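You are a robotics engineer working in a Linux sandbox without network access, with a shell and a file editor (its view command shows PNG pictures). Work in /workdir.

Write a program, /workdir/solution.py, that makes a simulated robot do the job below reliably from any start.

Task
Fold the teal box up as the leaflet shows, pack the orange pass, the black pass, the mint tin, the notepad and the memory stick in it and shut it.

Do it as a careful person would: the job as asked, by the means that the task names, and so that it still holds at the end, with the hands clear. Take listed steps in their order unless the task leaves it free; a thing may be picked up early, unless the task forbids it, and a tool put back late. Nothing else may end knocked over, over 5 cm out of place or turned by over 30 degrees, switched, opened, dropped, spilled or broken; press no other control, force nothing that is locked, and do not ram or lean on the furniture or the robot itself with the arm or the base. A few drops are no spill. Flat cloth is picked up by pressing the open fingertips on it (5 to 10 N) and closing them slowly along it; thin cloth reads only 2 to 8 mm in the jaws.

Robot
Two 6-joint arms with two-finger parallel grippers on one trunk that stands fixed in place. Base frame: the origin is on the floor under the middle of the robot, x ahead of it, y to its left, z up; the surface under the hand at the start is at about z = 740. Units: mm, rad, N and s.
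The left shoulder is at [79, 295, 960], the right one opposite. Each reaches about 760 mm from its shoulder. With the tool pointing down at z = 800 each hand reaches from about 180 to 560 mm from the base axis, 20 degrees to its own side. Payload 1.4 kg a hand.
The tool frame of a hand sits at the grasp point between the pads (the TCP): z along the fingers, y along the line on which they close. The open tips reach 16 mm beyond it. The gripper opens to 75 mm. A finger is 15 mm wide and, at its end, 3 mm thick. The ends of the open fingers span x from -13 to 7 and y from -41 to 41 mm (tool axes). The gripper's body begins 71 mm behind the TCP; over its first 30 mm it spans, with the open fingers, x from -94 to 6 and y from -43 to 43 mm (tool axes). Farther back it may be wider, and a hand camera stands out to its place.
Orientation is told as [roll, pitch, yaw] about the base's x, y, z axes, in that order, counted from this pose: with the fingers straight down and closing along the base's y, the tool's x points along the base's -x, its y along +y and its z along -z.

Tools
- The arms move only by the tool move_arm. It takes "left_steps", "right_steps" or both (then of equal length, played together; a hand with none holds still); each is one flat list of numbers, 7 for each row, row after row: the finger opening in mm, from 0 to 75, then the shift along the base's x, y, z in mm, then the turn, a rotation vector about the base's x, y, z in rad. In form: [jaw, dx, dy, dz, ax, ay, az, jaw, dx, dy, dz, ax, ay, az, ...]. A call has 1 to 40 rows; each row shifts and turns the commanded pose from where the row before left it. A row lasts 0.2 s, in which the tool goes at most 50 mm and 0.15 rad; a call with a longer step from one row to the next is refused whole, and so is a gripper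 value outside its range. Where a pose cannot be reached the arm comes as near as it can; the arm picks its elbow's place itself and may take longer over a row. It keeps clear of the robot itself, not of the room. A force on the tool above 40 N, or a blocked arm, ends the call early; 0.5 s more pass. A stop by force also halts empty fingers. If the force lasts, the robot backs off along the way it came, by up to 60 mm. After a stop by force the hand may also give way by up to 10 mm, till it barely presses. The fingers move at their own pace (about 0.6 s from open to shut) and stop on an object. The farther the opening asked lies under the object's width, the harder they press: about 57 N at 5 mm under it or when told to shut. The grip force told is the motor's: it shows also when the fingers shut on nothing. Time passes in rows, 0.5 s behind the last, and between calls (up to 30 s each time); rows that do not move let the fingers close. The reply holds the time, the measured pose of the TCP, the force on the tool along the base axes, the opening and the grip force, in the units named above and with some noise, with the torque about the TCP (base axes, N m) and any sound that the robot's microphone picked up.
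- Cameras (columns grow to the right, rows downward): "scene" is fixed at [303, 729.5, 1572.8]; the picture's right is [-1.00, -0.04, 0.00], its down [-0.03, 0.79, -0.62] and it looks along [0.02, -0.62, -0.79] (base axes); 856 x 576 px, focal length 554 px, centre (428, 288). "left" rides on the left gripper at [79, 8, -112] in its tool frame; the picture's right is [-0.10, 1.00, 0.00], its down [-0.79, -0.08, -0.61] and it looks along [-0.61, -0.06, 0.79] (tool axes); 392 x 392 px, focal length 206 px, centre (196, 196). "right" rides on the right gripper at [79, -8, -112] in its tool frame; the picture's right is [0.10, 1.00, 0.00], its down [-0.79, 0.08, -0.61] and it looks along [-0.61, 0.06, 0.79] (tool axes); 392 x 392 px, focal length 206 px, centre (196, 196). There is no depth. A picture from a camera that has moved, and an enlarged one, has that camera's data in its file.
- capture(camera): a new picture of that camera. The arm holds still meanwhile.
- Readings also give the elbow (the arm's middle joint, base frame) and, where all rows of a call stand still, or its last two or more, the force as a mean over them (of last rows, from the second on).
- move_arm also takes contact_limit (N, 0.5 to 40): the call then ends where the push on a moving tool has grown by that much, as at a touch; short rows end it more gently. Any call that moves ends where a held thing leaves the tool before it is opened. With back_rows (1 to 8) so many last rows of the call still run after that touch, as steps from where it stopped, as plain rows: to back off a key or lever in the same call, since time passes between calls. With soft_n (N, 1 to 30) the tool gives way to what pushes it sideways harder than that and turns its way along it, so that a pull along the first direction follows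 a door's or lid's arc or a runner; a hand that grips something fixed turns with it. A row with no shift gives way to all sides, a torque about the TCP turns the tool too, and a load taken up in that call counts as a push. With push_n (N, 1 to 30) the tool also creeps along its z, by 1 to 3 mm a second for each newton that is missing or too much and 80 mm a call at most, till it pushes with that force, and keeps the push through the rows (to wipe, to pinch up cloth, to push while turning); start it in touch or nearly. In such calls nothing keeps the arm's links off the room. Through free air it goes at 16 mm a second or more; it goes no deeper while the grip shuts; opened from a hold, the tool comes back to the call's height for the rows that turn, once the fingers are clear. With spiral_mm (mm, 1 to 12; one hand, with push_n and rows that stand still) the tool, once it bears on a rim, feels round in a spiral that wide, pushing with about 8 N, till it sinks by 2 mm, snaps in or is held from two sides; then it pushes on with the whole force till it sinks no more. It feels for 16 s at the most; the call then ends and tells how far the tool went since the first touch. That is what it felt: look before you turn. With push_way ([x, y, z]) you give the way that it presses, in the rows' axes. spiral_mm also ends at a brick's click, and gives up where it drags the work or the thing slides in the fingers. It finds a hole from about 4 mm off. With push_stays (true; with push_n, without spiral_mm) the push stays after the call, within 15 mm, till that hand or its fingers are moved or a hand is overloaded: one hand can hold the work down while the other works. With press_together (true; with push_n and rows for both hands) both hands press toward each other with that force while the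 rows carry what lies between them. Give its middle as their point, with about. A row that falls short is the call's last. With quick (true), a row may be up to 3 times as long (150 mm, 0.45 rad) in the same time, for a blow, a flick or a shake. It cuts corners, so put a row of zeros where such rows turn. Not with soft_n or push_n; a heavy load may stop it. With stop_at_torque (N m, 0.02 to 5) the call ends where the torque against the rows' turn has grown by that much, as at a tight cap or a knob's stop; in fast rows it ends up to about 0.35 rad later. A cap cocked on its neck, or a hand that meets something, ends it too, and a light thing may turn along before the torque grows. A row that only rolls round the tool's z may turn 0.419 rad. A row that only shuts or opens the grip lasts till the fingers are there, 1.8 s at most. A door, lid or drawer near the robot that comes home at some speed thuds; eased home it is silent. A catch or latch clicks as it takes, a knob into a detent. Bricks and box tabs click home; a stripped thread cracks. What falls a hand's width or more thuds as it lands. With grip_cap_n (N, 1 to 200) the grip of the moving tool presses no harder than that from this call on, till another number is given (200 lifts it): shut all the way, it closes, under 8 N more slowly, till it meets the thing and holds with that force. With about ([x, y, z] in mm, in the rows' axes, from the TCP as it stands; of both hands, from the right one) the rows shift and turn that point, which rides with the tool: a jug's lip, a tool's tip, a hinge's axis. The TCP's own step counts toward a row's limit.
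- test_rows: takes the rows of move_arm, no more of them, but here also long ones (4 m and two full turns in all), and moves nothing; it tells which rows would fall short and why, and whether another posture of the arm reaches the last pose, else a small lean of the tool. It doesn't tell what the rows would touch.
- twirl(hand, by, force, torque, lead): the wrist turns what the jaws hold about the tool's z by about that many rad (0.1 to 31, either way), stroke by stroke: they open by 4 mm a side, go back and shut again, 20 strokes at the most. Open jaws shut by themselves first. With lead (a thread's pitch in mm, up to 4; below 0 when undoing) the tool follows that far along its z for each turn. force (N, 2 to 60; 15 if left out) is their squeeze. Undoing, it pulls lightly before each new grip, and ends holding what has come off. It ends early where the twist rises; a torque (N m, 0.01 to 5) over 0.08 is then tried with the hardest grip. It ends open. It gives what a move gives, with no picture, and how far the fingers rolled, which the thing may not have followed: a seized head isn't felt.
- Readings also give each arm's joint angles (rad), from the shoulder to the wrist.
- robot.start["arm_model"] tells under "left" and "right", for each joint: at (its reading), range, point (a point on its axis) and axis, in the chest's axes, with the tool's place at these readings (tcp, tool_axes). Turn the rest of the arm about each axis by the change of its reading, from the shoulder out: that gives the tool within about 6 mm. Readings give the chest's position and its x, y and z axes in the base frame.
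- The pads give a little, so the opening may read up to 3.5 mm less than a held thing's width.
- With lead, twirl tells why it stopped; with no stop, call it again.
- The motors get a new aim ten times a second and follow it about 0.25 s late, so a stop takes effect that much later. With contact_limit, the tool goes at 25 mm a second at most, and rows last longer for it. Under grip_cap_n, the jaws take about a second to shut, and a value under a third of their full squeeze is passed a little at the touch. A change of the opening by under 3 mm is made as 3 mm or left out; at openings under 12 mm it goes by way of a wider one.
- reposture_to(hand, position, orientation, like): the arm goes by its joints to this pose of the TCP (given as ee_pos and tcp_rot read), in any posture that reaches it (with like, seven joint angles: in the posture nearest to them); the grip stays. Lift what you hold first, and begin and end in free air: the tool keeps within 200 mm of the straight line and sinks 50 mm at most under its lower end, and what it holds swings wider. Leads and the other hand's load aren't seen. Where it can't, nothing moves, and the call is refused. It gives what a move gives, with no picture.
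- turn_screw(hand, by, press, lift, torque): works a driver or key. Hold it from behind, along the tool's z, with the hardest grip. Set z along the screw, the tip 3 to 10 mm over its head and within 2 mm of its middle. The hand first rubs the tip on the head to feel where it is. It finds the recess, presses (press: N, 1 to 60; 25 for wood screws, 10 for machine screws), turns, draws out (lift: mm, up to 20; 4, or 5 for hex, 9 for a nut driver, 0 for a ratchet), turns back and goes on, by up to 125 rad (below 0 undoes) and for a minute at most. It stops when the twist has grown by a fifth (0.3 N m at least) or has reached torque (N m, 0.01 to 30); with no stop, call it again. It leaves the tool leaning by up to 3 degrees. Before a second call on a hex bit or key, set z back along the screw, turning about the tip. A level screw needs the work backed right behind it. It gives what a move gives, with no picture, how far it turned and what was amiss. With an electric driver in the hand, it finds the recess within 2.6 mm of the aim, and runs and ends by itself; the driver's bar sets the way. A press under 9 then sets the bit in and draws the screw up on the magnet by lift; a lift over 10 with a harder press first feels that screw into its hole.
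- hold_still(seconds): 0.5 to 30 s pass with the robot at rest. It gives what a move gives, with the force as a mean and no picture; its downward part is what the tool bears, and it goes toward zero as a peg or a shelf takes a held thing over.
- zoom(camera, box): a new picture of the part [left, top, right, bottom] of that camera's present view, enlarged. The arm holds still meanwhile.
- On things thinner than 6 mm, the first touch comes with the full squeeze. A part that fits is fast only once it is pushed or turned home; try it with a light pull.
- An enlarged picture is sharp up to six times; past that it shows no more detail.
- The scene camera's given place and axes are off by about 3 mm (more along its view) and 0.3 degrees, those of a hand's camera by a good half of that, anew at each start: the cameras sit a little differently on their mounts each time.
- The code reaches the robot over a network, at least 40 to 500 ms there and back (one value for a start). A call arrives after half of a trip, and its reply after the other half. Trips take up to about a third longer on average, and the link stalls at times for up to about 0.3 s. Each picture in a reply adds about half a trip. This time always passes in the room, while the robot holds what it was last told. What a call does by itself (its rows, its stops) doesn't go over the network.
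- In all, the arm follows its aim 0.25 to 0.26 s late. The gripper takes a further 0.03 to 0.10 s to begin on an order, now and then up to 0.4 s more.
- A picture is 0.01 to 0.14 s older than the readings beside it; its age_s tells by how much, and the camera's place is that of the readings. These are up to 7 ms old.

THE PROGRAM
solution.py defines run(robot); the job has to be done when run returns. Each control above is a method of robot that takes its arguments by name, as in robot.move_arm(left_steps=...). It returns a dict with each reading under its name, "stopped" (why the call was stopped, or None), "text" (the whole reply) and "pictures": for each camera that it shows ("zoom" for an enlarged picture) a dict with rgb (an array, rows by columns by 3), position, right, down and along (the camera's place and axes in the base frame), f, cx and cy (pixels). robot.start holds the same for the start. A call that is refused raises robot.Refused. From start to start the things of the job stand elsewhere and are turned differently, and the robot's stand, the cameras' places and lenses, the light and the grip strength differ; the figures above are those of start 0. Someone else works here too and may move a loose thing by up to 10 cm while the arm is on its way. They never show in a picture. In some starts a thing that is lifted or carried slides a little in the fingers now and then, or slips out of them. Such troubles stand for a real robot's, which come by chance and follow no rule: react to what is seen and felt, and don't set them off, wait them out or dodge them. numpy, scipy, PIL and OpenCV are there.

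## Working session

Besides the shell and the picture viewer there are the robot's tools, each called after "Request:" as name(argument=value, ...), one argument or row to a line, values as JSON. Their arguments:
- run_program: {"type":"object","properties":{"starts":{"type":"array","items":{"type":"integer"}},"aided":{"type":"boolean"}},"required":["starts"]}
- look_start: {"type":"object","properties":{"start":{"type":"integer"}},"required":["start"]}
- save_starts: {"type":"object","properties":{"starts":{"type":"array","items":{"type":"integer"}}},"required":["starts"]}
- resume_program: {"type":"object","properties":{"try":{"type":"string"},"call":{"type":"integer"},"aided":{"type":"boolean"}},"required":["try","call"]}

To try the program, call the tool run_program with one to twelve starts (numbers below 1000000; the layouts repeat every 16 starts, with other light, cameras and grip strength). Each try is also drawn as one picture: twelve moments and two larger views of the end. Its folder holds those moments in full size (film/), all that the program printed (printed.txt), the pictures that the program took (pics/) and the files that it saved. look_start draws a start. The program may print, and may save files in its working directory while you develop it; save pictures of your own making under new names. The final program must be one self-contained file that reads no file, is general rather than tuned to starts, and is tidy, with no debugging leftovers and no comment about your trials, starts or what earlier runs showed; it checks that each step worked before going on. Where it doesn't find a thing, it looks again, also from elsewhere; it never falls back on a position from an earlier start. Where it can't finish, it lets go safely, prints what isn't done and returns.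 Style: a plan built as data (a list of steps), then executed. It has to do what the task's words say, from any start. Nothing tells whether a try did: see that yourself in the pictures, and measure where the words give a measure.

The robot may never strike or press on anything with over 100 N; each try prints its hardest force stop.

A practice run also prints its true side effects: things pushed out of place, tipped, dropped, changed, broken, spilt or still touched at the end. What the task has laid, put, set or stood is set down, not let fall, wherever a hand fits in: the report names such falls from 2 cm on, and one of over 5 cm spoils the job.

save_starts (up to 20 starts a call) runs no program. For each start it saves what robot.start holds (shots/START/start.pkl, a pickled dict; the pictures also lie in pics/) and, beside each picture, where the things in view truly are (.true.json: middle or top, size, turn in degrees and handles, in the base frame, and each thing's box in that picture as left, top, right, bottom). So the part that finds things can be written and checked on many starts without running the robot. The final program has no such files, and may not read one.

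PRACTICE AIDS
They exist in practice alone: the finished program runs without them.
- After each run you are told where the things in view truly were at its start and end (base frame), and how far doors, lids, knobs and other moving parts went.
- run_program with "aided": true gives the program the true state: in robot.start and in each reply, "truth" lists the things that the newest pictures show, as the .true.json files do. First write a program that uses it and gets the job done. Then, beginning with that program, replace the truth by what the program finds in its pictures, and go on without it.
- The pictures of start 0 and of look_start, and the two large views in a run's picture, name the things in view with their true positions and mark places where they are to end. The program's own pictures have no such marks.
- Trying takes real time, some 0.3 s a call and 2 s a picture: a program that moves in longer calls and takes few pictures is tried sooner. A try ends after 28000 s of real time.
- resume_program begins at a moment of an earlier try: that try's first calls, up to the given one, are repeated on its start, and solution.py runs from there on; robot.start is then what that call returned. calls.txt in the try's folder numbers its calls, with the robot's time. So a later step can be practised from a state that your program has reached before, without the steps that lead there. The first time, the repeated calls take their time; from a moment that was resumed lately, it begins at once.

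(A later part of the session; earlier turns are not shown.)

Request:
run_program(
  starts=[56,59,61,63,64,65,68,70,76,78,66,74],
  aided=true,
)

```text
start 56: the program ran to its end; ended at 1524 s after 793 calls; force stops 0; side effects: none; picture: runs/089_start56/film.png
truly, at the start (base frame, mm): teal box middle [386.0, -141.0, 741.0], turned -8.0 degrees; orange pass middle [384.0, -517.0, 748.0], turned -167.0 degrees; teal box inside top [386.0, -140.0, 743.0], turned -8.0 degrees; black pass middle [596.0, -453.0, 748.0], turned 81.0 degrees; mint tin middle [267.0, 304.0, 749.0], turned 138.0 degrees; notepad middle [480.0, 345.0, 749.0], turned -95.0 degrees; memory stick middle [617.0, 251.0, 749.0], turned -170.0 degrees; teal box left lid wing middle [297.0, 108.0, 741.0], turned to 0.0 degrees (shut 90.0, open 0.0); teal box lid middle [418.0, 88.0, 741.0], turned to 0.0 degrees (shut 90.0, open 0.0); teal box left back ear middle [271.0, -6.0, 741.0], turned to 0.0 degrees (shut 90.0, open 0.0); teal box left side middle [254.0, -122.0, 741.0], turned to 0.0 degrees (shut 90.0, open 0.0); teal box back wall middle [402.0, -24.0, 741.0], turned to -0.0 degrees (shut 90.0, open 0.0); teal box lid flap middle [434.0, 195.0, 741.0], turned to 0.0 degrees (shut 90.0, open 0.0); teal box left front ear middle [237.0, -239.0, 741.0], turned to -0.0 degrees (shut 90.0, open 0.0); teal box front wall middle [369.0, -258.0, 741.0], turned to -0.0 degrees (shut 90.0, open 0.0); teal box wall top middle [364.0, -288.0, 741.0], turned to -0.0 degrees (shut 90.0, open 0.0)
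truly, at the end (base frame, mm): teal box middle [385.0, -47.0, 741.0], turned -8.0 degrees; teal box wall top middle [373.0, -135.0, 795.0], turned to 90.3 degrees (shut 90.0, open 0.0); teal box front wall middle [373.0, -138.0, 768.0], turned to 89.5 degrees (shut 90.0, open 0.0); teal box inner wall middle [374.0, -131.0, 768.0], turned to 88.9 degrees (shut 90.0, open 0.0); teal box lid flap middle [374.0, -127.0, 766.0], turned to 85.7 degrees (shut 90.0, open 0.0)
truly, parts that move: teal box left lid wing turns from 90 (shut) to 0 (open) degrees: 0 at the start, 0 to 155.2 on the way, 90.3 at the end; teal box lid turns from 90 (shut) to 0 (open) degrees: 0 at the start, -1.7 to 94.2 on the way, 94.1 at the end; teal box left back ear turns from 90 (shut) to 0 (open) degrees: 0 at the start, -73 to 154.3 on the way, 91.4 at the end; teal box left side turns from 90 (shut) to 0 (open) degrees: 0 at the start, 0 to 159.2 on the way, 90.5 at the end; teal box back wall turns from 90 (shut) to 0 (open) degrees: -0 at the start, -0.1 to 13 on the way, 13 at the end; teal box lid flap turns from 90 (shut) to 0 (open) degrees: 0 at the start, 0 to 133 on the way, 85.7 at the end; teal box left front ear turns from 90 (shut) to 0 (open) degrees: -0 at the start, -73 to 139.6 on the way, 89.6 at the end; teal box front wall turns from 90 (shut) to 0 (open) degrees: -0 at the start, -0.1 to 90.5 on the way, 89.5 at the end

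start 59: the program ran to its end; ended at 1620 s after 757 calls; force stops 1, the hardest at 40 N; side effects: none; picture: runs/089_start59/film.png
truly, at the start (base frame, mm): teal box middle [326.0, -21.0, 741.0], turned 3.0 degrees; orange pass middle [248.0, -390.0, 748.0], turned -22.0 degrees; teal box inside top [326.0, -19.0, 743.0], turned 3.0 degrees; black pass middle [375.0, -315.0, 748.0], turned -23.0 degrees; mint tin middle [506.0, 480.0, 749.0], turned 124.0 degrees; notepad middle [488.0, 349.0, 749.0], turned 118.0 degrees; memory stick middle [324.0, 481.0, 749.0], turned 124.0 degrees; teal box lid middle [316.0, 210.0, 741.0], turned to 0.0 degrees (shut 90.0, open 0.0); teal box lid flap middle [311.0, 319.0, 741.0], turned to 0.0 degrees (shut 90.0, open 0.0); teal box front wall middle [331.0, -139.0, 741.0], turned to -0.0 degrees (shut 90.0, open 0.0); teal box right lid wing middle [438.0, 219.0, 741.0], turned to 0.0 degrees (shut 90.0, open 0.0); teal box wall top middle [332.0, -169.0, 741.0], turned to -0.0 degrees (shut 90.0, open 0.0); teal box back wall middle [321.0, 98.0, 741.0], turned to -0.0 degrees (shut 90.0, open 0.0); teal box left lid wing middle [193.0, 209.0, 741.0], turned to 0.0 degrees (shut 90.0, open 0.0); teal box inner wall middle [334.0, -198.0, 741.0], turned to -0.0 degrees (shut 90.0, open 0.0); teal box left front ear middle [198.0, -144.0, 741.0], turned to -0.0 degrees (shut 90.0, open 0.0)
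truly, at the end (base frame, mm): teal box middle [394.0, -45.0, 741.0], turned 0.0 degrees; green lanyard head middle [250.0, -689.0, 795.0], turned -90.0 degrees; long lanyard rest middle [241.0, -765.0, 765.0], turned -90.0 degrees; teal box left front ear middle [317.0, -134.0, 768.0], turned to 89.6 degrees (shut 90.0, open 0.0); teal box wall top middle [394.0, -134.0, 795.0], turned to 90.5 degrees (shut 90.0, open 0.0); teal box front wall middle [394.0, -137.0, 768.0], turned to 89.5 degrees (shut 90.0, open 0.0); teal box inner wall middle [394.0, -130.0, 768.0], turned to 88.7 degrees (shut 90.0, open 0.0); teal box lid flap middle [394.0, -126.0, 767.0], turned to 86.1 degrees (shut 90.0, open 0.0)
truly, parts that move: teal box lid turns from 90 (shut) to 0 (open) degrees: 0 at the start, -1.6 to 93.8 on the way, 93.7 at the end; teal box lid flap turns from 90 (shut) to 0 (open) degrees: 0 at the start, 0 to 133.3 on the way, 86.1 at the end; teal box front wall turns from 90 (shut) to 0 (open) degrees: -0 at the start, -0.1 to 90.5 on the way, 89.5 at the end; teal box right lid wing turns from 90 (shut) to 0 (open) degrees: 0 at the start, 0 to 156.4 on the way, 93.2 at the end; teal box wall top turns from 90 (shut) to 0 (open) degrees: -0 at the start, -0 to 98.3 on the way, 90.5 at the end; teal box back wall turns from 90 (shut) to 0 (open) degrees: -0 at the start, -0.4 to 88.4 on the way, 87.9 at the end; teal box left lid wing turns from 90 (shut) to 0 (open) degrees: 0 at the start, 0 to 151.4 on the way, 90.1 at the end; teal box inner wall turns from 90 (shut) to 0 (open) degrees: -0 at the start, -0.5 to 110.8 on the way, 88.7 at the end

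start 61: the program ran to its end; ended at 11 s after 8 calls; force stops 0; side effects: none; picture: runs/089_start61/film.png
truly, at the start (base frame, mm): teal box middle [382.0, -137.0, 741.0], turned 31.0 degrees; orange pass middle [371.0, -456.0, 748.0], turned -34.0 degrees; teal box inside top [381.0, -136.0, 743.0], turned 31.0 degrees; black pass middle [572.0, -341.0, 748.0], turned 129.0 degrees; mint tin middle [492.0, 338.0, 749.0], turned -11.0 degrees; notepad middle [458.0, 226.0, 749.0], turned -91.0 degrees; memory stick middle [537.0, 448.0, 749.0], turned -5.0 degrees; teal box right lid wing middle [368.0, 128.0, 741.0], turned to 0.0 degrees (shut 90.0, open 0.0); teal box left side middle [268.0, -205.0, 741.0], turned to 0.0 degrees (shut 90.0, open 0.0); teal box lid middle [264.0, 62.0, 741.0], turned to -0.0 degrees (shut 90.0, open 0.0); teal box lid flap middle [208.0, 155.0, 741.0], turned to 0.0 degrees (shut 90.0, open 0.0); teal box left back ear middle [208.0, -104.0, 741.0], turned to 0.0 degrees (shut 90.0, open 0.0); teal box back wall middle [322.0, -35.0, 741.0], turned to -0.0 degrees (shut 90.0, open 0.0); teal box right back ear middle [436.0, 32.0, 741.0], turned to 0.0 degrees (shut 90.0, open 0.0); teal box left front ear middle [328.0, -306.0, 741.0], turned to -0.0 degrees (shut 90.0, open 0.0); teal box front wall middle [443.0, -239.0, 741.0], turned to -0.0 degrees (shut 90.0, open 0.0)
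truly, at the end (base frame, mm): teal box middle [382.0, -137.0, 741.0], turned 31.0 degrees; orange pass middle [371.0, -456.0, 748.0], turned -34.0 degrees; teal box inside top [381.0, -136.0, 743.0], turned 31.0 degrees; black pass middle [572.0, -341.0, 748.0], turned 129.0 degrees; mint tin middle [492.0, 338.0, 749.0], turned -11.0 degrees; notepad middle [458.0, 226.0, 749.0], turned -91.0 degrees; memory stick middle [537.0, 448.0, 749.0], turned -5.0 degrees; teal box left front ear middle [328.0, -306.0, 741.0], turned to -0.0 degrees (shut 90.0, open 0.0); teal box left side middle [268.0, -205.0, 741.0], turned to 0.0 degrees (shut 90.0, open 0.0); green lanyard head middle [300.0, -789.0, 795.0], turned -90.0 degrees; teal box inner wall middle [473.0, -289.0, 741.0], turned to -0.0 degrees (shut 90.0, open 0.0); teal box wall top middle [458.0, -264.0, 741.0], turned to -0.0 degrees (shut 90.0, open 0.0); teal box front wall middle [443.0, -239.0, 741.0], turned to -0.0 degrees (shut 90.0, open 0.0); teal box lid flap middle [208.0, 155.0, 741.0], turned to 0.0 degrees (shut 90.0, open 0.0); teal box right lid wing middle [368.0, 128.0, 741.0], turned to 0.0 degrees (shut 90.0, open 0.0)
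truly, parts that move: teal box right lid wing turns from 90 (shut) to 0 (open) degrees: 0 at the start, 0 to 0 on the way, 0 at the end; teal box left side turns from 90 (shut) to 0 (open) degrees: 0 at the start, 0 to 0 on the way, 0 at the end; teal box lid turns from 90 (shut) to 0 (open) degrees: -0 at the start, -0 to -0 on the way, -0 at the end; teal box lid flap turns from 90 (shut) to 0 (open) degrees: 0 at the start, 0 to 0 on the way, 0 at the end; teal box left back ear turns from 90 (shut) to 0 (open) degrees: 0 at the start, 0 to 0 on the way, 0 at the end; teal box back wall turns from 90 (shut) to 0 (open) degrees: -0 at the start, -0 to -0 on the way, -0 at the end; teal box right back ear turns from 90 (shut) to 0 (open) degrees: 0 at the start, 0 to 0 on the way, 0 at the end; teal box left front ear turns from 90 (shut) to 0 (open) degrees: -0 at the start, -0 to -0 on the way, -0 at the end
EXC

start 63: the program ran to its end; ended at 1706 s after 868 calls; force stops 0; side effects: none; picture: runs/089_start63/film.png
truly, at the start (base frame, mm): teal box middle [404.0, -71.0, 741.0], turned -7.0 degrees; orange pass middle [318.0, -452.0, 748.0], turned -157.0 degrees; teal box inside top [404.0, -69.0, 743.0], turned -7.0 degrees; black pass middle [483.0, -365.0, 748.0], turned -114.0 degrees; mint tin middle [320.0, 340.0, 749.0], turned 106.0 degrees; notepad middle [356.0, 465.0, 749.0], turned 93.0 degrees; memory stick middle [400.0, 377.0, 749.0], turned -58.0 degrees; teal box left lid wing middle [312.0, 178.0, 741.0], turned to 0.0 degrees (shut 90.0, open 0.0); teal box left side middle [271.0, -53.0, 741.0], turned to 0.0 degrees (shut 90.0, open 0.0); teal box left front ear middle [256.0, -170.0, 741.0], turned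 to -0.0 degrees (shut 90.0, open 0.0); teal box front wall middle [388.0, -188.0, 741.0], turned to -0.0 degrees (shut 90.0, open 0.0); teal box lid middle [433.0, 159.0, 741.0], turned to 0.0 degrees (shut 90.0, open 0.0); teal box wall top middle [384.0, -218.0, 741.0], turned to -0.0 degrees (shut 90.0, open 0.0); teal box lid flap middle [448.0, 266.0, 741.0], turned to 0.0 degrees (shut 90.0, open 0.0); teal box left back ear middle [287.0, 63.0, 741.0], turned to 0.0 degrees (shut 90.0, open 0.0); teal box inner wall middle [381.0, -247.0, 741.0], turned to -0.0 degrees (shut 90.0, open 0.0)
truly, at the end (base frame, mm): teal box middle [394.0, -50.0, 741.0], turned 10.0 degrees; green lanyard head middle [300.0, -789.0, 795.0], turned -90.0 degrees; teal box left front ear middle [335.0, -151.0, 768.0], turned to 89.6 degrees (shut 90.0, open 0.0); teal box wall top middle [410.0, -137.0, 795.0], turned to 85.2 degrees (shut 90.0, open 0.0); teal box front wall middle [411.0, -140.0, 768.0], turned to 89.5 degrees (shut 90.0, open 0.0); teal box inner wall middle [410.0, -133.0, 769.0], turned to 94.0 degrees (shut 90.0, open 0.0); teal box lid flap middle [409.0, -129.0, 766.0], turned to 85.7 degrees (shut 90.0, open 0.0); pass sleeve middle [200.0, -861.0, 784.0], turned -90.0 degrees
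truly, parts that move: teal box left lid wing turns from 90 (shut) to 0 (open) degrees: 0 at the start, 0 to 154.3 on the way, 91.2 at the end; teal box left side turns from 90 (shut) to 0 (open) degrees: 0 at the start, 0 to 152.3 on the way, 90.4 at the end; teal box left front ear turns from 90 (shut) to 0 (open) degrees: -0 at the start, -41.7 to 139.8 on the way, 89.6 at the end; teal box front wall turns from 90 (shut) to 0 (open) degrees: -0 at the start, -0.1 to 90.5 on the way, 89.5 at the end; teal box lid turns from 90 (shut) to 0 (open) degrees: 0 at the start, -1.8 to 94.3 on the way, 94.1 at the end; teal box wall top turns from 90 (shut) to 0 (open) degrees: -0 at the start, -0 to 105.8 on the way, 85.2 at the end; teal box lid flap turns from 90 (shut) to 0 (open) degrees: 0 at the start, 0 to 131.1 on the way, 85.7 at the end; teal box left back ear turns from 90 (shut) to 0 (open) degrees: 0 at the start, -50.1 to 153.4 on the way, 90.4 at the end

start 64: the program ran to its end; ended at 1788 s after 900 calls; force stops 1, the hardest at 40 N; side effects: none; picture: runs/089_start64/film.png
truly, at the start (base frame, mm): teal box middle [365.0, -128.0, 741.0], turned -2.0 degrees; orange pass middle [271.0, -389.0, 748.0], turned -129.0 degrees; teal box inside top [365.0, -126.0, 743.0], turned -2.0 degrees; black pass middle [449.0, -418.0, 748.0], turned 164.0 degrees; mint tin middle [298.0, 353.0, 749.0], turned -4.0 degrees; notepad middle [403.0, 476.0, 749.0], turned -64.0 degrees; memory stick middle [384.0, 349.0, 749.0], turned 103.0 degrees; teal box lid flap middle [379.0, 212.0, 741.0], turned to 0.0 degrees (shut 90.0, open 0.0); teal box lid middle [374.0, 104.0, 741.0], turned to 0.0 degrees (shut 90.0, open 0.0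); teal box front wall middle [360.0, -246.0, 741.0], turned to -0.0 degrees (shut 90.0, open 0.0); teal box wall top middle [358.0, -276.0, 741.0], turned to -0.0 degrees (shut 90.0, open 0.0); teal box left lid wing middle [252.0, 112.0, 741.0], turned to 0.0 degrees (shut 90.0, open 0.0); teal box left side middle [232.0, -122.0, 741.0], turned to 0.0 degrees (shut 90.0, open 0.0); teal box inner wall middle [357.0, -305.0, 741.0], turned to -0.0 degrees (shut 90.0, open 0.0); teal box left front ear middle [227.0, -239.0, 741.0], turned to -0.0 degrees (shut 90.0, open 0.0); teal box right side middle [498.0, -133.0, 741.0], turned to 0.0 degrees (shut 90.0, open 0.0)
truly, at the end (base frame, mm): teal box middle [364.0, -57.0, 741.0], turned -1.0 degrees; green lanyard head middle [300.0, -789.0, 795.0], turned -90.0 degrees; teal box wall top middle [363.0, -146.0, 795.0], turned to 90.0 degrees (shut 90.0, open 0.0); teal box front wall middle [363.0, -149.0, 768.0], turned to 89.5 degrees (shut 90.0, open 0.0); teal box inner wall middle [363.0, -142.0, 768.0], turned to 89.3 degrees (shut 90.0, open 0.0); teal box lid flap middle [363.0, -138.0, 770.0], turned to 87.0 degrees (shut 90.0, open 0.0); pass sleeve middle [200.0, -861.0, 784.0], turned -90.0 degrees
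truly, parts that move: teal box lid flap turns from 90 (shut) to 0 (open) degrees: 0 at the start, 0 to 132.1 on the way, 87 at the end; teal box lid turns from 90 (shut) to 0 (open) degrees: 0 at the start, -1.7 to 93 on the way, 92.8 at the end; teal box front wall turns from 90 (shut) to 0 (open) degrees: -0 at the start, -0.1 to 90.6 on the way, 89.5 at the end; teal box wall top turns from 90 (shut) to 0 (open) degrees: -0 at the start, -0 to 104.6 on the way, 90 at the end; teal box left lid wing turns from 90 (shut) to 0 (open) degrees: 0 at the start, 0 to 156.9 on the way, 90.4 at the end; teal box left side turns from 90 (shut) to 0 (open) degrees: 0 at the start, 0 to 159.8 on the way, 90.1 at the end; teal box inner wall turns from 90 (shut) to 0 (open) degrees: -0 at the start, -0 to 109.3 on the way, 89.3 at the end; teal box left front ear turns from 90 (shut) to 0 (open) degrees: -0 at the start, -74.9 to 138.9 on the way, 90 at the end

start 65: the program ran to its end; ended at 1842 s after 887 calls; force stops 0; side effects: none; picture: runs/089_start65/film.png
truly, at the start (base frame, mm): teal box middle [402.0, -4.0, 741.0], turned -7.0 degrees; orange pass middle [357.0, -342.0, 748.0], turned 148.0 degrees; teal box inside top [402.0, -2.0, 743.0], turned -7.0 degrees; black pass middle [553.0, -266.0, 748.0], turned 24.0 degrees; mint tin middle [296.0, 429.0, 749.0], turned -62.0 degrees; notepad middle [418.0, 425.0, 749.0], turned 90.0 degrees; memory stick middle [639.0, 374.0, 749.0], turned -112.0 degrees; teal box left lid wing middle [310.0, 245.0, 741.0], turned to 0.0 degrees (shut 90.0, open 0.0); teal box lid middle [432.0, 225.0, 741.0], turned to 0.0 degrees (shut 90.0, open 0.0); teal box lid flap middle [446.0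, 333.0, 741.0], turned to 0.0 degrees (shut 90.0, open 0.0); teal box left back ear middle [285.0, 130.0, 741.0], turned to 0.0 degrees (shut 90.0, open 0.0); teal box left side middle [270.0, 13.0, 741.0], turned to 0.0 degrees (shut 90.0, open 0.0); teal box left front ear middle [255.0, -103.0, 741.0], turned to -0.0 degrees (shut 90.0, open 0.0); teal box back wall middle [417.0, 113.0, 741.0], turned to -0.0 degrees (shut 90.0, open 0.0); teal box front wall middle [387.0, -121.0, 741.0], turned to -0.0 degrees (shut 90.0, open 0.0); teal box wall top middle [383.0, -151.0, 741.0], turned to -0.0 degrees (shut 90.0, open 0.0)
truly, at the end (base frame, mm): teal box middle [376.0, -37.0, 741.0], turned -15.0 degrees; green lanyard head middle [300.0, -689.0, 795.0], turned -90.0 degrees; pass sleeve middle [200.0, -761.0, 784.0], turned -90.0 degrees; long lanyard rest middle [291.0, -765.0, 765.0], turned -90.0 degrees; teal box wall top middle [353.0, -122.0, 794.0], turned to 90.5 degrees (shut 90.0, open 0.0); pass sleeve middle [200.0, -833.0, 784.0], turned -90.0 degrees; teal box front wall middle [352.0, -125.0, 768.0], turned to 89.5 degrees (shut 90.0, open 0.0); teal box inner wall middle [354.0, -118.0, 768.0], turned to 88.7 degrees (shut 90.0, open 0.0); teal box lid flap middle [355.0, -114.0, 768.0], turned to 86.6 degrees (shut 90.0, open 0.0); teal box left front ear middle [278.0, -102.0, 768.0], turned to 89.6 degrees (shut 90.0, open 0.0)
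truly, parts that move: teal box left lid wing turns from 90 (shut) to 0 (open) degrees: 0 at the start, 0 to 155.5 on the way, 90 at the end; teal box lid turns from 90 (shut) to 0 (open) degrees: 0 at the start, -1.6 to 93.4 on the way, 93.3 at the end; teal box lid flap turns from 90 (shut) to 0 (open) degrees: 0 at the start, 0 to 132.4 on the way, 86.6 at the end; teal box left back ear turns from 90 (shut) to 0 (open) degrees: 0 at the start, -77 to 157.2 on the way, 93.4 at the end; teal box left side turns from 90 (shut) to 0 (open) degrees: 0 at the start, 0 to 160.5 on the way, 89.7 at the end; teal box left front ear turns from 90 (shut) to 0 (open) degrees: -0 at the start, -77 to 141.4 on the way, 89.6 at the end; teal box back wall turns from 90 (shut) to 0 (open) degrees: -0 at the start, -0.1 to 88.8 on the way, 88.1 at the end; teal box front wall turns from 90 (shut) to 0 (open) degrees: -0 at the start, -0.2 to 90.5 on the way, 89.5 at the end

start 68: the program ran to its end; ended at 2153 s after 1007 calls; force stops 0; side effects: none; picture: runs/089_start68/film.png
truly, at the start (base frame, mm): teal box middle [522.0, -85.0, 741.0], turned 32.0 degrees; orange pass middle [418.0, -334.0, 748.0], turned 51.0 degrees; teal box inside top [521.0, -84.0, 743.0], turned 32.0 degrees; black pass middle [631.0, -383.0, 748.0], turned 0.0 degrees; mint tin middle [536.0, 287.0, 749.0], turned -44.0 degrees; notepad middle [651.0, 494.0, 749.0], turned -43.0 degrees; memory stick middle [446.0, 491.0, 749.0], turned 15.0 degrees; teal box left front ear middle [470.0, -255.0, 741.0], turned to -0.0 degrees (shut 90.0, open 0.0); teal box left side middle [408.0, -155.0, 741.0], turned to 0.0 degrees (shut 90.0, open 0.0); green lanyard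 head middle [450.0, -739.0, 795.0], turned -90.0 degrees; teal box lid flap middle [344.0, 204.0, 741.0], turned to 0.0 degrees (shut 90.0, open 0.0); pass sleeve middle [350.0, -811.0, 784.0], turned -90.0 degrees; teal box left back ear middle [347.0, -55.0, 741.0], turned to 0.0 degrees (shut 90.0, open 0.0)
truly, at the end (base frame, mm): teal box middle [402.0, -15.0, 741.0], turned -17.0 degrees; teal box inside top [403.0, -13.0, 743.0], turned -17.0 degrees; green lanyard head middle [450.0, -739.0, 795.0], turned -90.0 degrees; pass sleeve middle [350.0, -811.0, 784.0], turned -90.0 degrees; teal box wall top middle [376.0, -99.0, 795.0], turned to 90.0 degrees (shut 90.0, open 0.0); teal box front wall middle [375.0, -103.0, 768.0], turned to 89.5 degrees (shut 90.0, open 0.0); long lanyard rest middle [441.0, -815.0, 765.0], turned -90.0 degrees; teal box left back ear middle [354.0, 90.0, 768.0], turned to 93.9 degrees (shut 90.0, open 0.0)
truly, parts that move: teal box left front ear turns from 90 (shut) to 0 (open) degrees: -0 at the start, -77.3 to 140 on the way, 89.6 at the end; teal box left side turns from 90 (shut) to 0 (open) degrees: 0 at the start, 0 to 160.5 on the way, 90.5 at the end; teal box lid flap turns from 90 (shut) to 0 (open) degrees: 0 at the start, 0 to 132.2 on the way, 86.2 at the end; teal box left back ear turns from 90 (shut) to 0 (open) degrees: 0 at the start, -77.2 to 158.2 on the way, 93.9 at the end; teal box right lid wing turns from 90 (shut) to 0 (open) degrees: 0 at the start, 0 to 158.3 on the way, 94.2 at the end; teal box lid turns from 90 (shut) to 0 (open) degrees: -0 at the start, -1.6 to 93.8 on the way, 93.7 at the end; teal box back wall turns from 90 (shut) to 0 (open) degrees: -0 at the start, -0.1 to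 88.6 on the way, 88.4 at the end; teal box left lid wing turns from 90 (shut) to 0 (open) degrees: 0 at the start, 0 to 161.7 on the way, 90.4 at the end

start 70: the program ran to its end; ended at 1976 s after 1003 calls; force stops 1, the hardest at 40 N; side effects: none; picture: runs/089_start70/film.png
truly, at the start (base frame, mm): teal box middle [509.0, 59.0, 741.0], turned 13.0 degrees; orange pass middle [446.0, -266.0, 748.0], turned 48.0 degrees; teal box inside top [508.0, 60.0, 743.0], turned 13.0 degrees; black pass middle [682.0, -235.0, 748.0], turned -95.0 degrees; mint tin middle [541.0, 587.0, 749.0], turned -12.0 degrees; notepad middle [449.0, 536.0, 749.0], turned -7.0 degrees; memory stick middle [704.0, 374.0, 749.0], turned 113.0 degrees; teal box left lid wing middle [336.0, 259.0, 741.0], turned to 0.0 degrees (shut 90.0, open 0.0); teal box left back ear middle [352.0, 143.0, 741.0], turned to 0.0 degrees (shut 90.0, open 0.0); teal box lid middle [456.0, 284.0, 741.0], turned to 0.0 degrees (shut 90.0, open 0.0); teal box lid flap middle [431.0, 389.0, 741.0], turned to 0.0 degrees (shut 90.0, open 0.0); teal box back wall middle [482.0, 174.0, 741.0], turned to -0.0 degrees (shut 90.0, open 0.0); teal box left front ear middle [406.0, -86.0, 741.0], turned to -0.0 degrees (shut 90.0, open 0.0); teal box left side middle [379.0, 28.0, 741.0], turned to 0.0 degrees (shut 90.0, open 0.0); teal box right lid wing middle [575.0, 315.0, 741.0], turned to 0.0 degrees (shut 90.0, open 0.0); teal box right back ear middle [611.0, 203.0, 741.0], turned to 0.0 degrees (shut 90.0, open 0.0)
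truly, at the end (base frame, mm): teal box middle [392.0, -22.0, 741.0], turned -20.0 degrees; green lanyard head middle [450.0, -689.0, 795.0], turned -90.0 degrees; pass sleeve middle [350.0, -761.0, 784.0], turned -90.0 degrees; long lanyard rest middle [441.0, -765.0, 765.0], turned -90.0 degrees; teal box wall top middle [362.0, -105.0, 795.0], turned to 88.3 degrees (shut 90.0, open 0.0); teal box front wall middle [360.0, -108.0, 768.0], turned to 89.5 degrees (shut 90.0, open 0.0); teal box left back ear middle [350.0, 88.0, 768.0], turned to 89.9 degrees (shut 90.0, open 0.0); teal box inner wall middle [363.0, -101.0, 769.0], turned to 90.9 degrees (shut 90.0, open 0.0)
truly, parts that move: teal box left lid wing turns from 90 (shut) to 0 (open) degrees: 0 at the start, 0 to 151.6 on the way, 90 at the end; teal box left back ear turns from 90 (shut) to 0 (open) degrees: 0 at the start, -78.3 to 157.3 on the way, 89.9 at the end; teal box lid turns from 90 (shut) to 0 (open) degrees: 0 at the start, -1.7 to 94.1 on the way, 93.9 at the end; teal box lid flap turns from 90 (shut) to 0 (open) degrees: 0 at the start, 0 to 133.3 on the way, 85.9 at the end; teal box back wall turns from 90 (shut) to 0 (open) degrees: -0 at the start, -0.1 to 90.5 on the way, 87.7 at the end; teal box left front ear turns from 90 (shut) to 0 (open) degrees: -0 at the start, -78.3 to 136.5 on the way, 89.6 at the end; teal box left side turns from 90 (shut) to 0 (open) degrees: 0 at the start, 0 to 160.9 on the way, 89.6 at the end; teal box right lid wing turns from 90 (shut) to 0 (open) degrees: 0 at the start, 0 to 154.2 on the way, 91.5 at the end

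start 76: the program ran to its end; ended at 1673 s after 901 calls; force stops 0; side effects: none; picture: runs/089_start76/film.png
truly, at the start (base frame, mm): teal box middle [425.0, -112.0, 741.0], turned -9.0 degrees; orange pass middle [271.0, -417.0, 748.0], turned 86.0 degrees; teal box inside top [425.0, -110.0, 743.0], turned -9.0 degrees; black pass middle [406.0, -477.0, 748.0], turned 1.0 degrees; mint tin middle [298.0, 270.0, 749.0], turned -152.0 degrees; notepad middle [304.0, 451.0, 749.0], turned 174.0 degrees; memory stick middle [446.0, 350.0, 749.0], turned 137.0 degrees; teal box left lid wing middle [339.0, 139.0, 741.0], turned to 0.0 degrees (shut 90.0, open 0.0); teal box left back ear middle [311.0, 24.0, 741.0], turned to 0.0 degrees (shut 90.0, open 0.0); teal box front wall middle [407.0, -229.0, 741.0], turned to -0.0 degrees (shut 90.0, open 0.0); teal box left front ear middle [275.0, -208.0, 741.0], turned to -0.0 degrees (shut 90.0, open 0.0); teal box left side middle [293.0, -92.0, 741.0], turned to 0.0 degrees (shut 90.0, open 0.0); teal box wall top middle [402.0, -258.0, 741.0], turned to -0.0 degrees (shut 90.0, open 0.0); teal box inner wall middle [398.0, -287.0, 741.0], turned to -0.0 degrees (shut 90.0, open 0.0); teal box lid middle [460.0, 117.0, 741.0], turned to 0.0 degrees (shut 90.0, open 0.0); teal box back wall middle [443.0, 5.0, 741.0], turned to -0.0 degrees (shut 90.0, open 0.0)
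truly, at the end (base frame, mm): teal box middle [365.0, -61.0, 741.0], turned -1.0 degrees; green lanyard head middle [300.0, -789.0, 795.0], turned -90.0 degrees; teal box wall top middle [364.0, -150.0, 795.0], turned to 90.3 degrees (shut 90.0, open 0.0); teal box front wall middle [364.0, -153.0, 768.0], turned to 89.5 degrees (shut 90.0, open 0.0); teal box inner wall middle [364.0, -146.0, 768.0], turned to 88.9 degrees (shut 90.0, open 0.0); teal box lid flap middle [364.0, -141.0, 766.0], turned to 85.6 degrees (shut 90.0, open 0.0)
truly, parts that move: teal box left lid wing turns from 90 (shut) to 0 (open) degrees: 0 at the start, 0 to 155.9 on the way, 90.8 at the end; teal box left back ear turns from 90 (shut) to 0 (open) degrees: 0 at the start, -74.6 to 156.6 on the way, 92.5 at the end; teal box front wall turns from 90 (shut) to 0 (open) degrees: -0 at the start, -0.1 to 90.5 on the way, 89.5 at the end; teal box left front ear turns from 90 (shut) to 0 (open) degrees: -0 at the start, -74.7 to 138.8 on the way, 89.6 at the end; teal box left side turns from 90 (shut) to 0 (open) degrees: 0 at the start, 0 to 159.7 on the way, 90.3 at the end; teal box wall top turns from 90 (shut) to 0 (open) degrees: -0 at the start, -0 to 97.6 on the way, 90.3 at the end; teal box inner wall turns from 90 (shut) to 0 (open) degrees: -0 at the start, -1.3 to 110.5 on the way, 88.9 at the end; teal box lid turns from 90 (shut) to 0 (open) degrees: 0 at the start, -1.7 to 94.3 on the way, 94.2 at the end

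start 78: the program ran to its end; ended at 1992 s after 860 calls; force stops 0; side effects: none; picture: runs/089_start78/film.png
truly, at the start (base frame, mm): teal box middle [454.0, 42.0, 741.0], turned -10.0 degrees; orange pass middle [347.0, -234.0, 748.0], turned 11.0 degrees; teal box inside top [454.0, 44.0, 743.0], turned -10.0 degrees; black pass middle [705.0, -250.0, 748.0], turned 34.0 degrees; mint tin middle [535.0, 450.0, 749.0], turned -5.0 degrees; notepad middle [545.0, 578.0, 749.0], turned 167.0 degrees; memory stick middle [340.0, 483.0, 749.0], turned -162.0 degrees; teal box left back ear middle [343.0, 181.0, 741.0], turned to 0.0 degrees (shut 90.0, open 0.0); teal box left side middle [323.0, 65.0, 741.0], turned to 0.0 degrees (shut 90.0, open 0.0); teal box left lid wing middle [374.0, 295.0, 741.0], turned to 0.0 degrees (shut 90.0, open 0.0); green lanyard head middle [350.0, -689.0, 795.0], turned -90.0 degrees; teal box back wall middle [474.0, 159.0, 741.0], turned to -0.0 degrees (shut 90.0, open 0.0); teal box lid middle [494.0, 270.0, 741.0], turned to 0.0 degrees (shut 90.0, open 0.0); teal box inner wall middle [423.0, -133.0, 741.0], turned to -0.0 degrees (shut 90.0, open 0.0); teal box left front ear middle [303.0, -51.0, 741.0], turned to -0.0 degrees (shut 90.0, open 0.0); teal box wall top middle [428.0, -104.0, 741.0], turned to -0.0 degrees (shut 90.0, open 0.0)
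truly, at the end (base frame, mm): teal box middle [348.0, -26.0, 741.0], turned -15.0 degrees; green lanyard head middle [350.0, -689.0, 795.0], turned -90.0 degrees; pass sleeve middle [250.0, -761.0, 784.0], turned -90.0 degrees; long lanyard rest middle [341.0, -765.0, 765.0], turned -90.0 degrees; pass sleeve middle [250.0, -833.0, 784.0], turned -90.0 degrees; teal box wall top middle [326.0, -112.0, 795.0], turned to 90.5 degrees (shut 90.0, open 0.0); teal box front wall middle [325.0, -115.0, 768.0], turned to 89.5 degrees (shut 90.0, open 0.0); teal box inner wall middle [327.0, -108.0, 768.0], turned to 88.7 degrees (shut 90.0, open 0.0); teal box lid flap middle [328.0, -104.0, 774.0], turned to 88.1 degrees (shut 90.0, open 0.0); teal box left back ear middle [295.0, 78.0, 768.0], turned to 91.3 degrees (shut 90.0, open 0.0)
truly, parts that move: teal box left back ear turns from 90 (shut) to 0 (open) degrees: 0 at the start, -78.9 to 154.6 on the way, 91.3 at the end; teal box left side turns from 90 (shut) to 0 (open) degrees: 0 at the start, 0 to 161.2 on the way, 90 at the end; teal box left lid wing turns from 90 (shut) to 0 (open) degrees: 0 at the start, 0 to 156.8 on the way, 90.4 at the end; teal box back wall turns from 90 (shut) to 0 (open) degrees: -0 at the start, -0.1 to 90.5 on the way, 89.3 at the end; teal box lid turns from 90 (shut) to 0 (open) degrees: 0 at the start, -1.6 to 92.6 on the way, 91.6 at the end; teal box inner wall turns from 90 (shut) to 0 (open) degrees: -0 at the start, -0 to 110.1 on the way, 88.7 at the end; teal box left front ear turns from 90 (shut) to 0 (open) degrees: -0 at the start, -78.9 to 139.5 on the way, 89.6 at the end; teal box wall top turns from 90 (shut) to 0 (open) degrees: -0 at the start, -0 to 90.8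 on the way, 90.5 at the end

start 66: the program ran to its end; ended at 1841 s after 834 calls; force stops 1, the hardest at 40 N; side effects: none; picture: runs/089_start66/film.png
truly, at the start (base frame, mm): teal box middle [419.0, -103.0, 741.0], turned -3.0 degrees; orange pass middle [321.0, -409.0, 748.0], turned 29.0 degrees; teal box inside top [419.0, -102.0, 743.0], turned -3.0 degrees; black pass middle [567.0, -400.0, 748.0], turned 39.0 degrees; mint tin middle [531.0, 318.0, 749.0], turned 171.0 degrees; notepad middle [352.0, 313.0, 749.0], turned 52.0 degrees; memory stick middle [613.0, 414.0, 749.0], turned 155.0 degrees; teal box left side middle [286.0, -97.0, 741.0], turned to 0.0 degrees (shut 90.0, open 0.0); teal box left front ear middle [280.0, -214.0, 741.0], turned to -0.0 degrees (shut 90.0, open 0.0); teal box front wall middle [413.0, -222.0, 741.0], turned to -0.0 degrees (shut 90.0, open 0.0); teal box wall top middle [411.0, -251.0, 741.0], turned to -0.0 degrees (shut 90.0, open 0.0); teal box left back ear middle [292.0, 21.0, 741.0], turned to 0.0 degrees (shut 90.0, open 0.0); teal box inner wall middle [410.0, -281.0, 741.0], turned to -0.0 degrees (shut 90.0, open 0.0); teal box back wall middle [425.0, 15.0, 741.0], turned to -0.0 degrees (shut 90.0, open 0.0); teal box right side middle [552.0, -110.0, 741.0], turned to 0.0 degrees (shut 90.0, open 0.0); teal box right front ear middle [545.0, -228.0, 741.0], turned to -0.0 degrees (shut 90.0, open 0.0)
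truly, at the end (base frame, mm): teal box middle [407.0, -63.0, 741.0], turned 10.0 degrees; teal box left front ear middle [346.0, -164.0, 768.0], turned to 89.6 degrees (shut 90.0, open 0.0); green lanyard head middle [350.0, -789.0, 795.0], turned -90.0 degrees; teal box wall top middle [422.0, -151.0, 795.0], turned to 88.2 degrees (shut 90.0, open 0.0); teal box front wall middle [423.0, -154.0, 768.0], turned to 89.5 degrees (shut 90.0, open 0.0); teal box inner wall middle [422.0, -147.0, 769.0], turned to 91.0 degrees (shut 90.0, open 0.0); teal box lid flap middle [421.0, -142.0, 771.0], turned to 87.3 degrees (shut 90.0, open 0.0); teal box left side middle [302.0, -82.0, 768.0], turned to 90.1 degrees (shut 90.0, open 0.0); teal box left lid wing middle [306.0, -78.0, 773.0], turned to 90.1 degrees (shut 90.0, open 0.0)
truly, parts that move: teal box left side turns from 90 (shut) to 0 (open) degrees: 0 at the start, 0 to 160.6 on the way, 90.1 at the end; teal box left front ear turns from 90 (shut) to 0 (open) degrees: -0 at the start, -77.5 to 140.3 on the way, 89.6 at the end; teal box front wall turns from 90 (shut) to 0 (open) degrees: -0 at the start, -0.1 to 90.5 on the way, 89.5 at the end; teal box wall top turns from 90 (shut) to 0 (open) degrees: -0 at the start, -0 to 97.3 on the way, 88.2 at the end; teal box left back ear turns from 90 (shut) to 0 (open) degrees: 0 at the start, -77.4 to 153.6 on the way, 90.9 at the end; teal box inner wall turns from 90 (shut) to 0 (open) degrees: -0 at the start, -0.1 to 110.3 on the way, 91 at the end; teal box back wall turns from 90 (shut) to 0 (open) degrees: -0 at the start, -0.1 to 90.5 on the way, 87.8 at the end; teal box right side turns from 90 (shut) to 0 (open) degrees: 0 at the start, 0 to 151.2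 on the way, 90 at the end

start 74: the program ran to its end; ended at 1924 s after 883 calls; force stops 0; side effects: none; picture: runs/089_start74/film.png
truly, at the start (base frame, mm): teal box middle [425.0, 141.0, 741.0], turned 143.0 degrees; orange pass middle [414.0, -241.0, 748.0], turned -172.0 degrees; teal box inside top [424.0, 139.0, 743.0], turned 143.0 degrees; black pass middle [616.0, -221.0, 748.0], turned -101.0 degrees; mint tin middle [332.0, 510.0, 749.0], turned -69.0 degrees; notepad middle [540.0, 431.0, 749.0], turned -12.0 degrees; memory stick middle [427.0, 521.0, 749.0], turned 106.0 degrees; teal box lid flap middle [219.0, -129.0, 741.0], turned to 0.0 degrees (shut 90.0, open 0.0); teal box left lid wing middle [381.0, -120.0, 741.0], turned to 0.0 degrees (shut 90.0, open 0.0); teal box lid middle [285.0, -43.0, 741.0], turned to -0.0 degrees (shut 90.0, open 0.0); teal box right front ear middle [391.0, 315.0, 741.0], turned to 0.0 degrees (shut 90.0, open 0.0); teal box left back ear middle [460.0, -33.0, 741.0], turned to 0.0 degrees (shut 90.0, open 0.0); long lanyard rest middle [341.0, -765.0, 765.0], turned -90.0 degrees; teal box right side middle [319.0, 222.0, 741.0], turned to 0.0 degrees (shut 90.0, open 0.0)
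truly, at the end (base frame, mm): teal box middle [351.0, 89.0, 741.0], turned 178.0 degrees; green lanyard head middle [350.0, -689.0, 795.0], turned -90.0 degrees; pass sleeve middle [250.0, -761.0, 784.0], turned -90.0 degrees; teal box wall top middle [354.0, 177.0, 794.0], turned to 91.1 degrees (shut 90.0, open 0.0); teal box right front ear middle [277.0, 179.0, 768.0], turned to 89.6 degrees (shut 90.0, open 0.0); teal box front wall middle [354.0, 181.0, 768.0], turned to 89.5 degrees (shut 90.0, open 0.0); teal box inner wall middle [354.0, 174.0, 768.0], turned to 88.2 degrees (shut 90.0, open 0.0); teal box lid flap middle [354.0, 169.0, 768.0], turned to 86.1 degrees (shut 90.0, open 0.0); long lanyard rest middle [341.0, -765.0, 765.0], turned -90.0 degrees; teal box right side middle [245.0, 92.0, 768.0], turned to 89.9 degrees (shut 90.0, open 0.0); teal box right lid wing middle [250.0, 88.0, 771.0], turned to 91.3 degrees (shut 90.0, open 0.0); teal box lid middle [351.0, 82.0, 792.0], turned to 93.7 degrees (shut 90.0, open 0.0)
truly, parts that move: teal box lid flap turns from 90 (shut) to 0 (open) degrees: 0 at the start, 0 to 133.6 on the way, 86.1 at the end; teal box left lid wing turns from 90 (shut) to 0 (open) degrees: 0 at the start, 0 to 160.3 on the way, 95.5 at the end; teal box lid turns from 90 (shut) to 0 (open) degrees: -0 at the start, -2 to 93.9 on the way, 93.7 at the end; teal box right front ear turns from 90 (shut) to 0 (open) degrees: 0 at the start, -72.8 to 143.4 on the way, 89.6 at the end; teal box left back ear turns from 90 (shut) to 0 (open) degrees: 0 at the start, -75.5 to 168.4 on the way, 91.3 at the end; teal box right side turns from 90 (shut) to 0 (open) degrees: 0 at the start, 0 to 160.1 on the way, 89.9 at the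 end; teal box inner wall turns from 90 (shut) to 0 (open) degrees: -0 at the start, -0.4 to 110.4 on the way, 88.2 at the end; teal box wall top turns from 90 (shut) to 0 (open) degrees: -0 at the start, -0 to 106.3 on the way, 91.1 at the end
```

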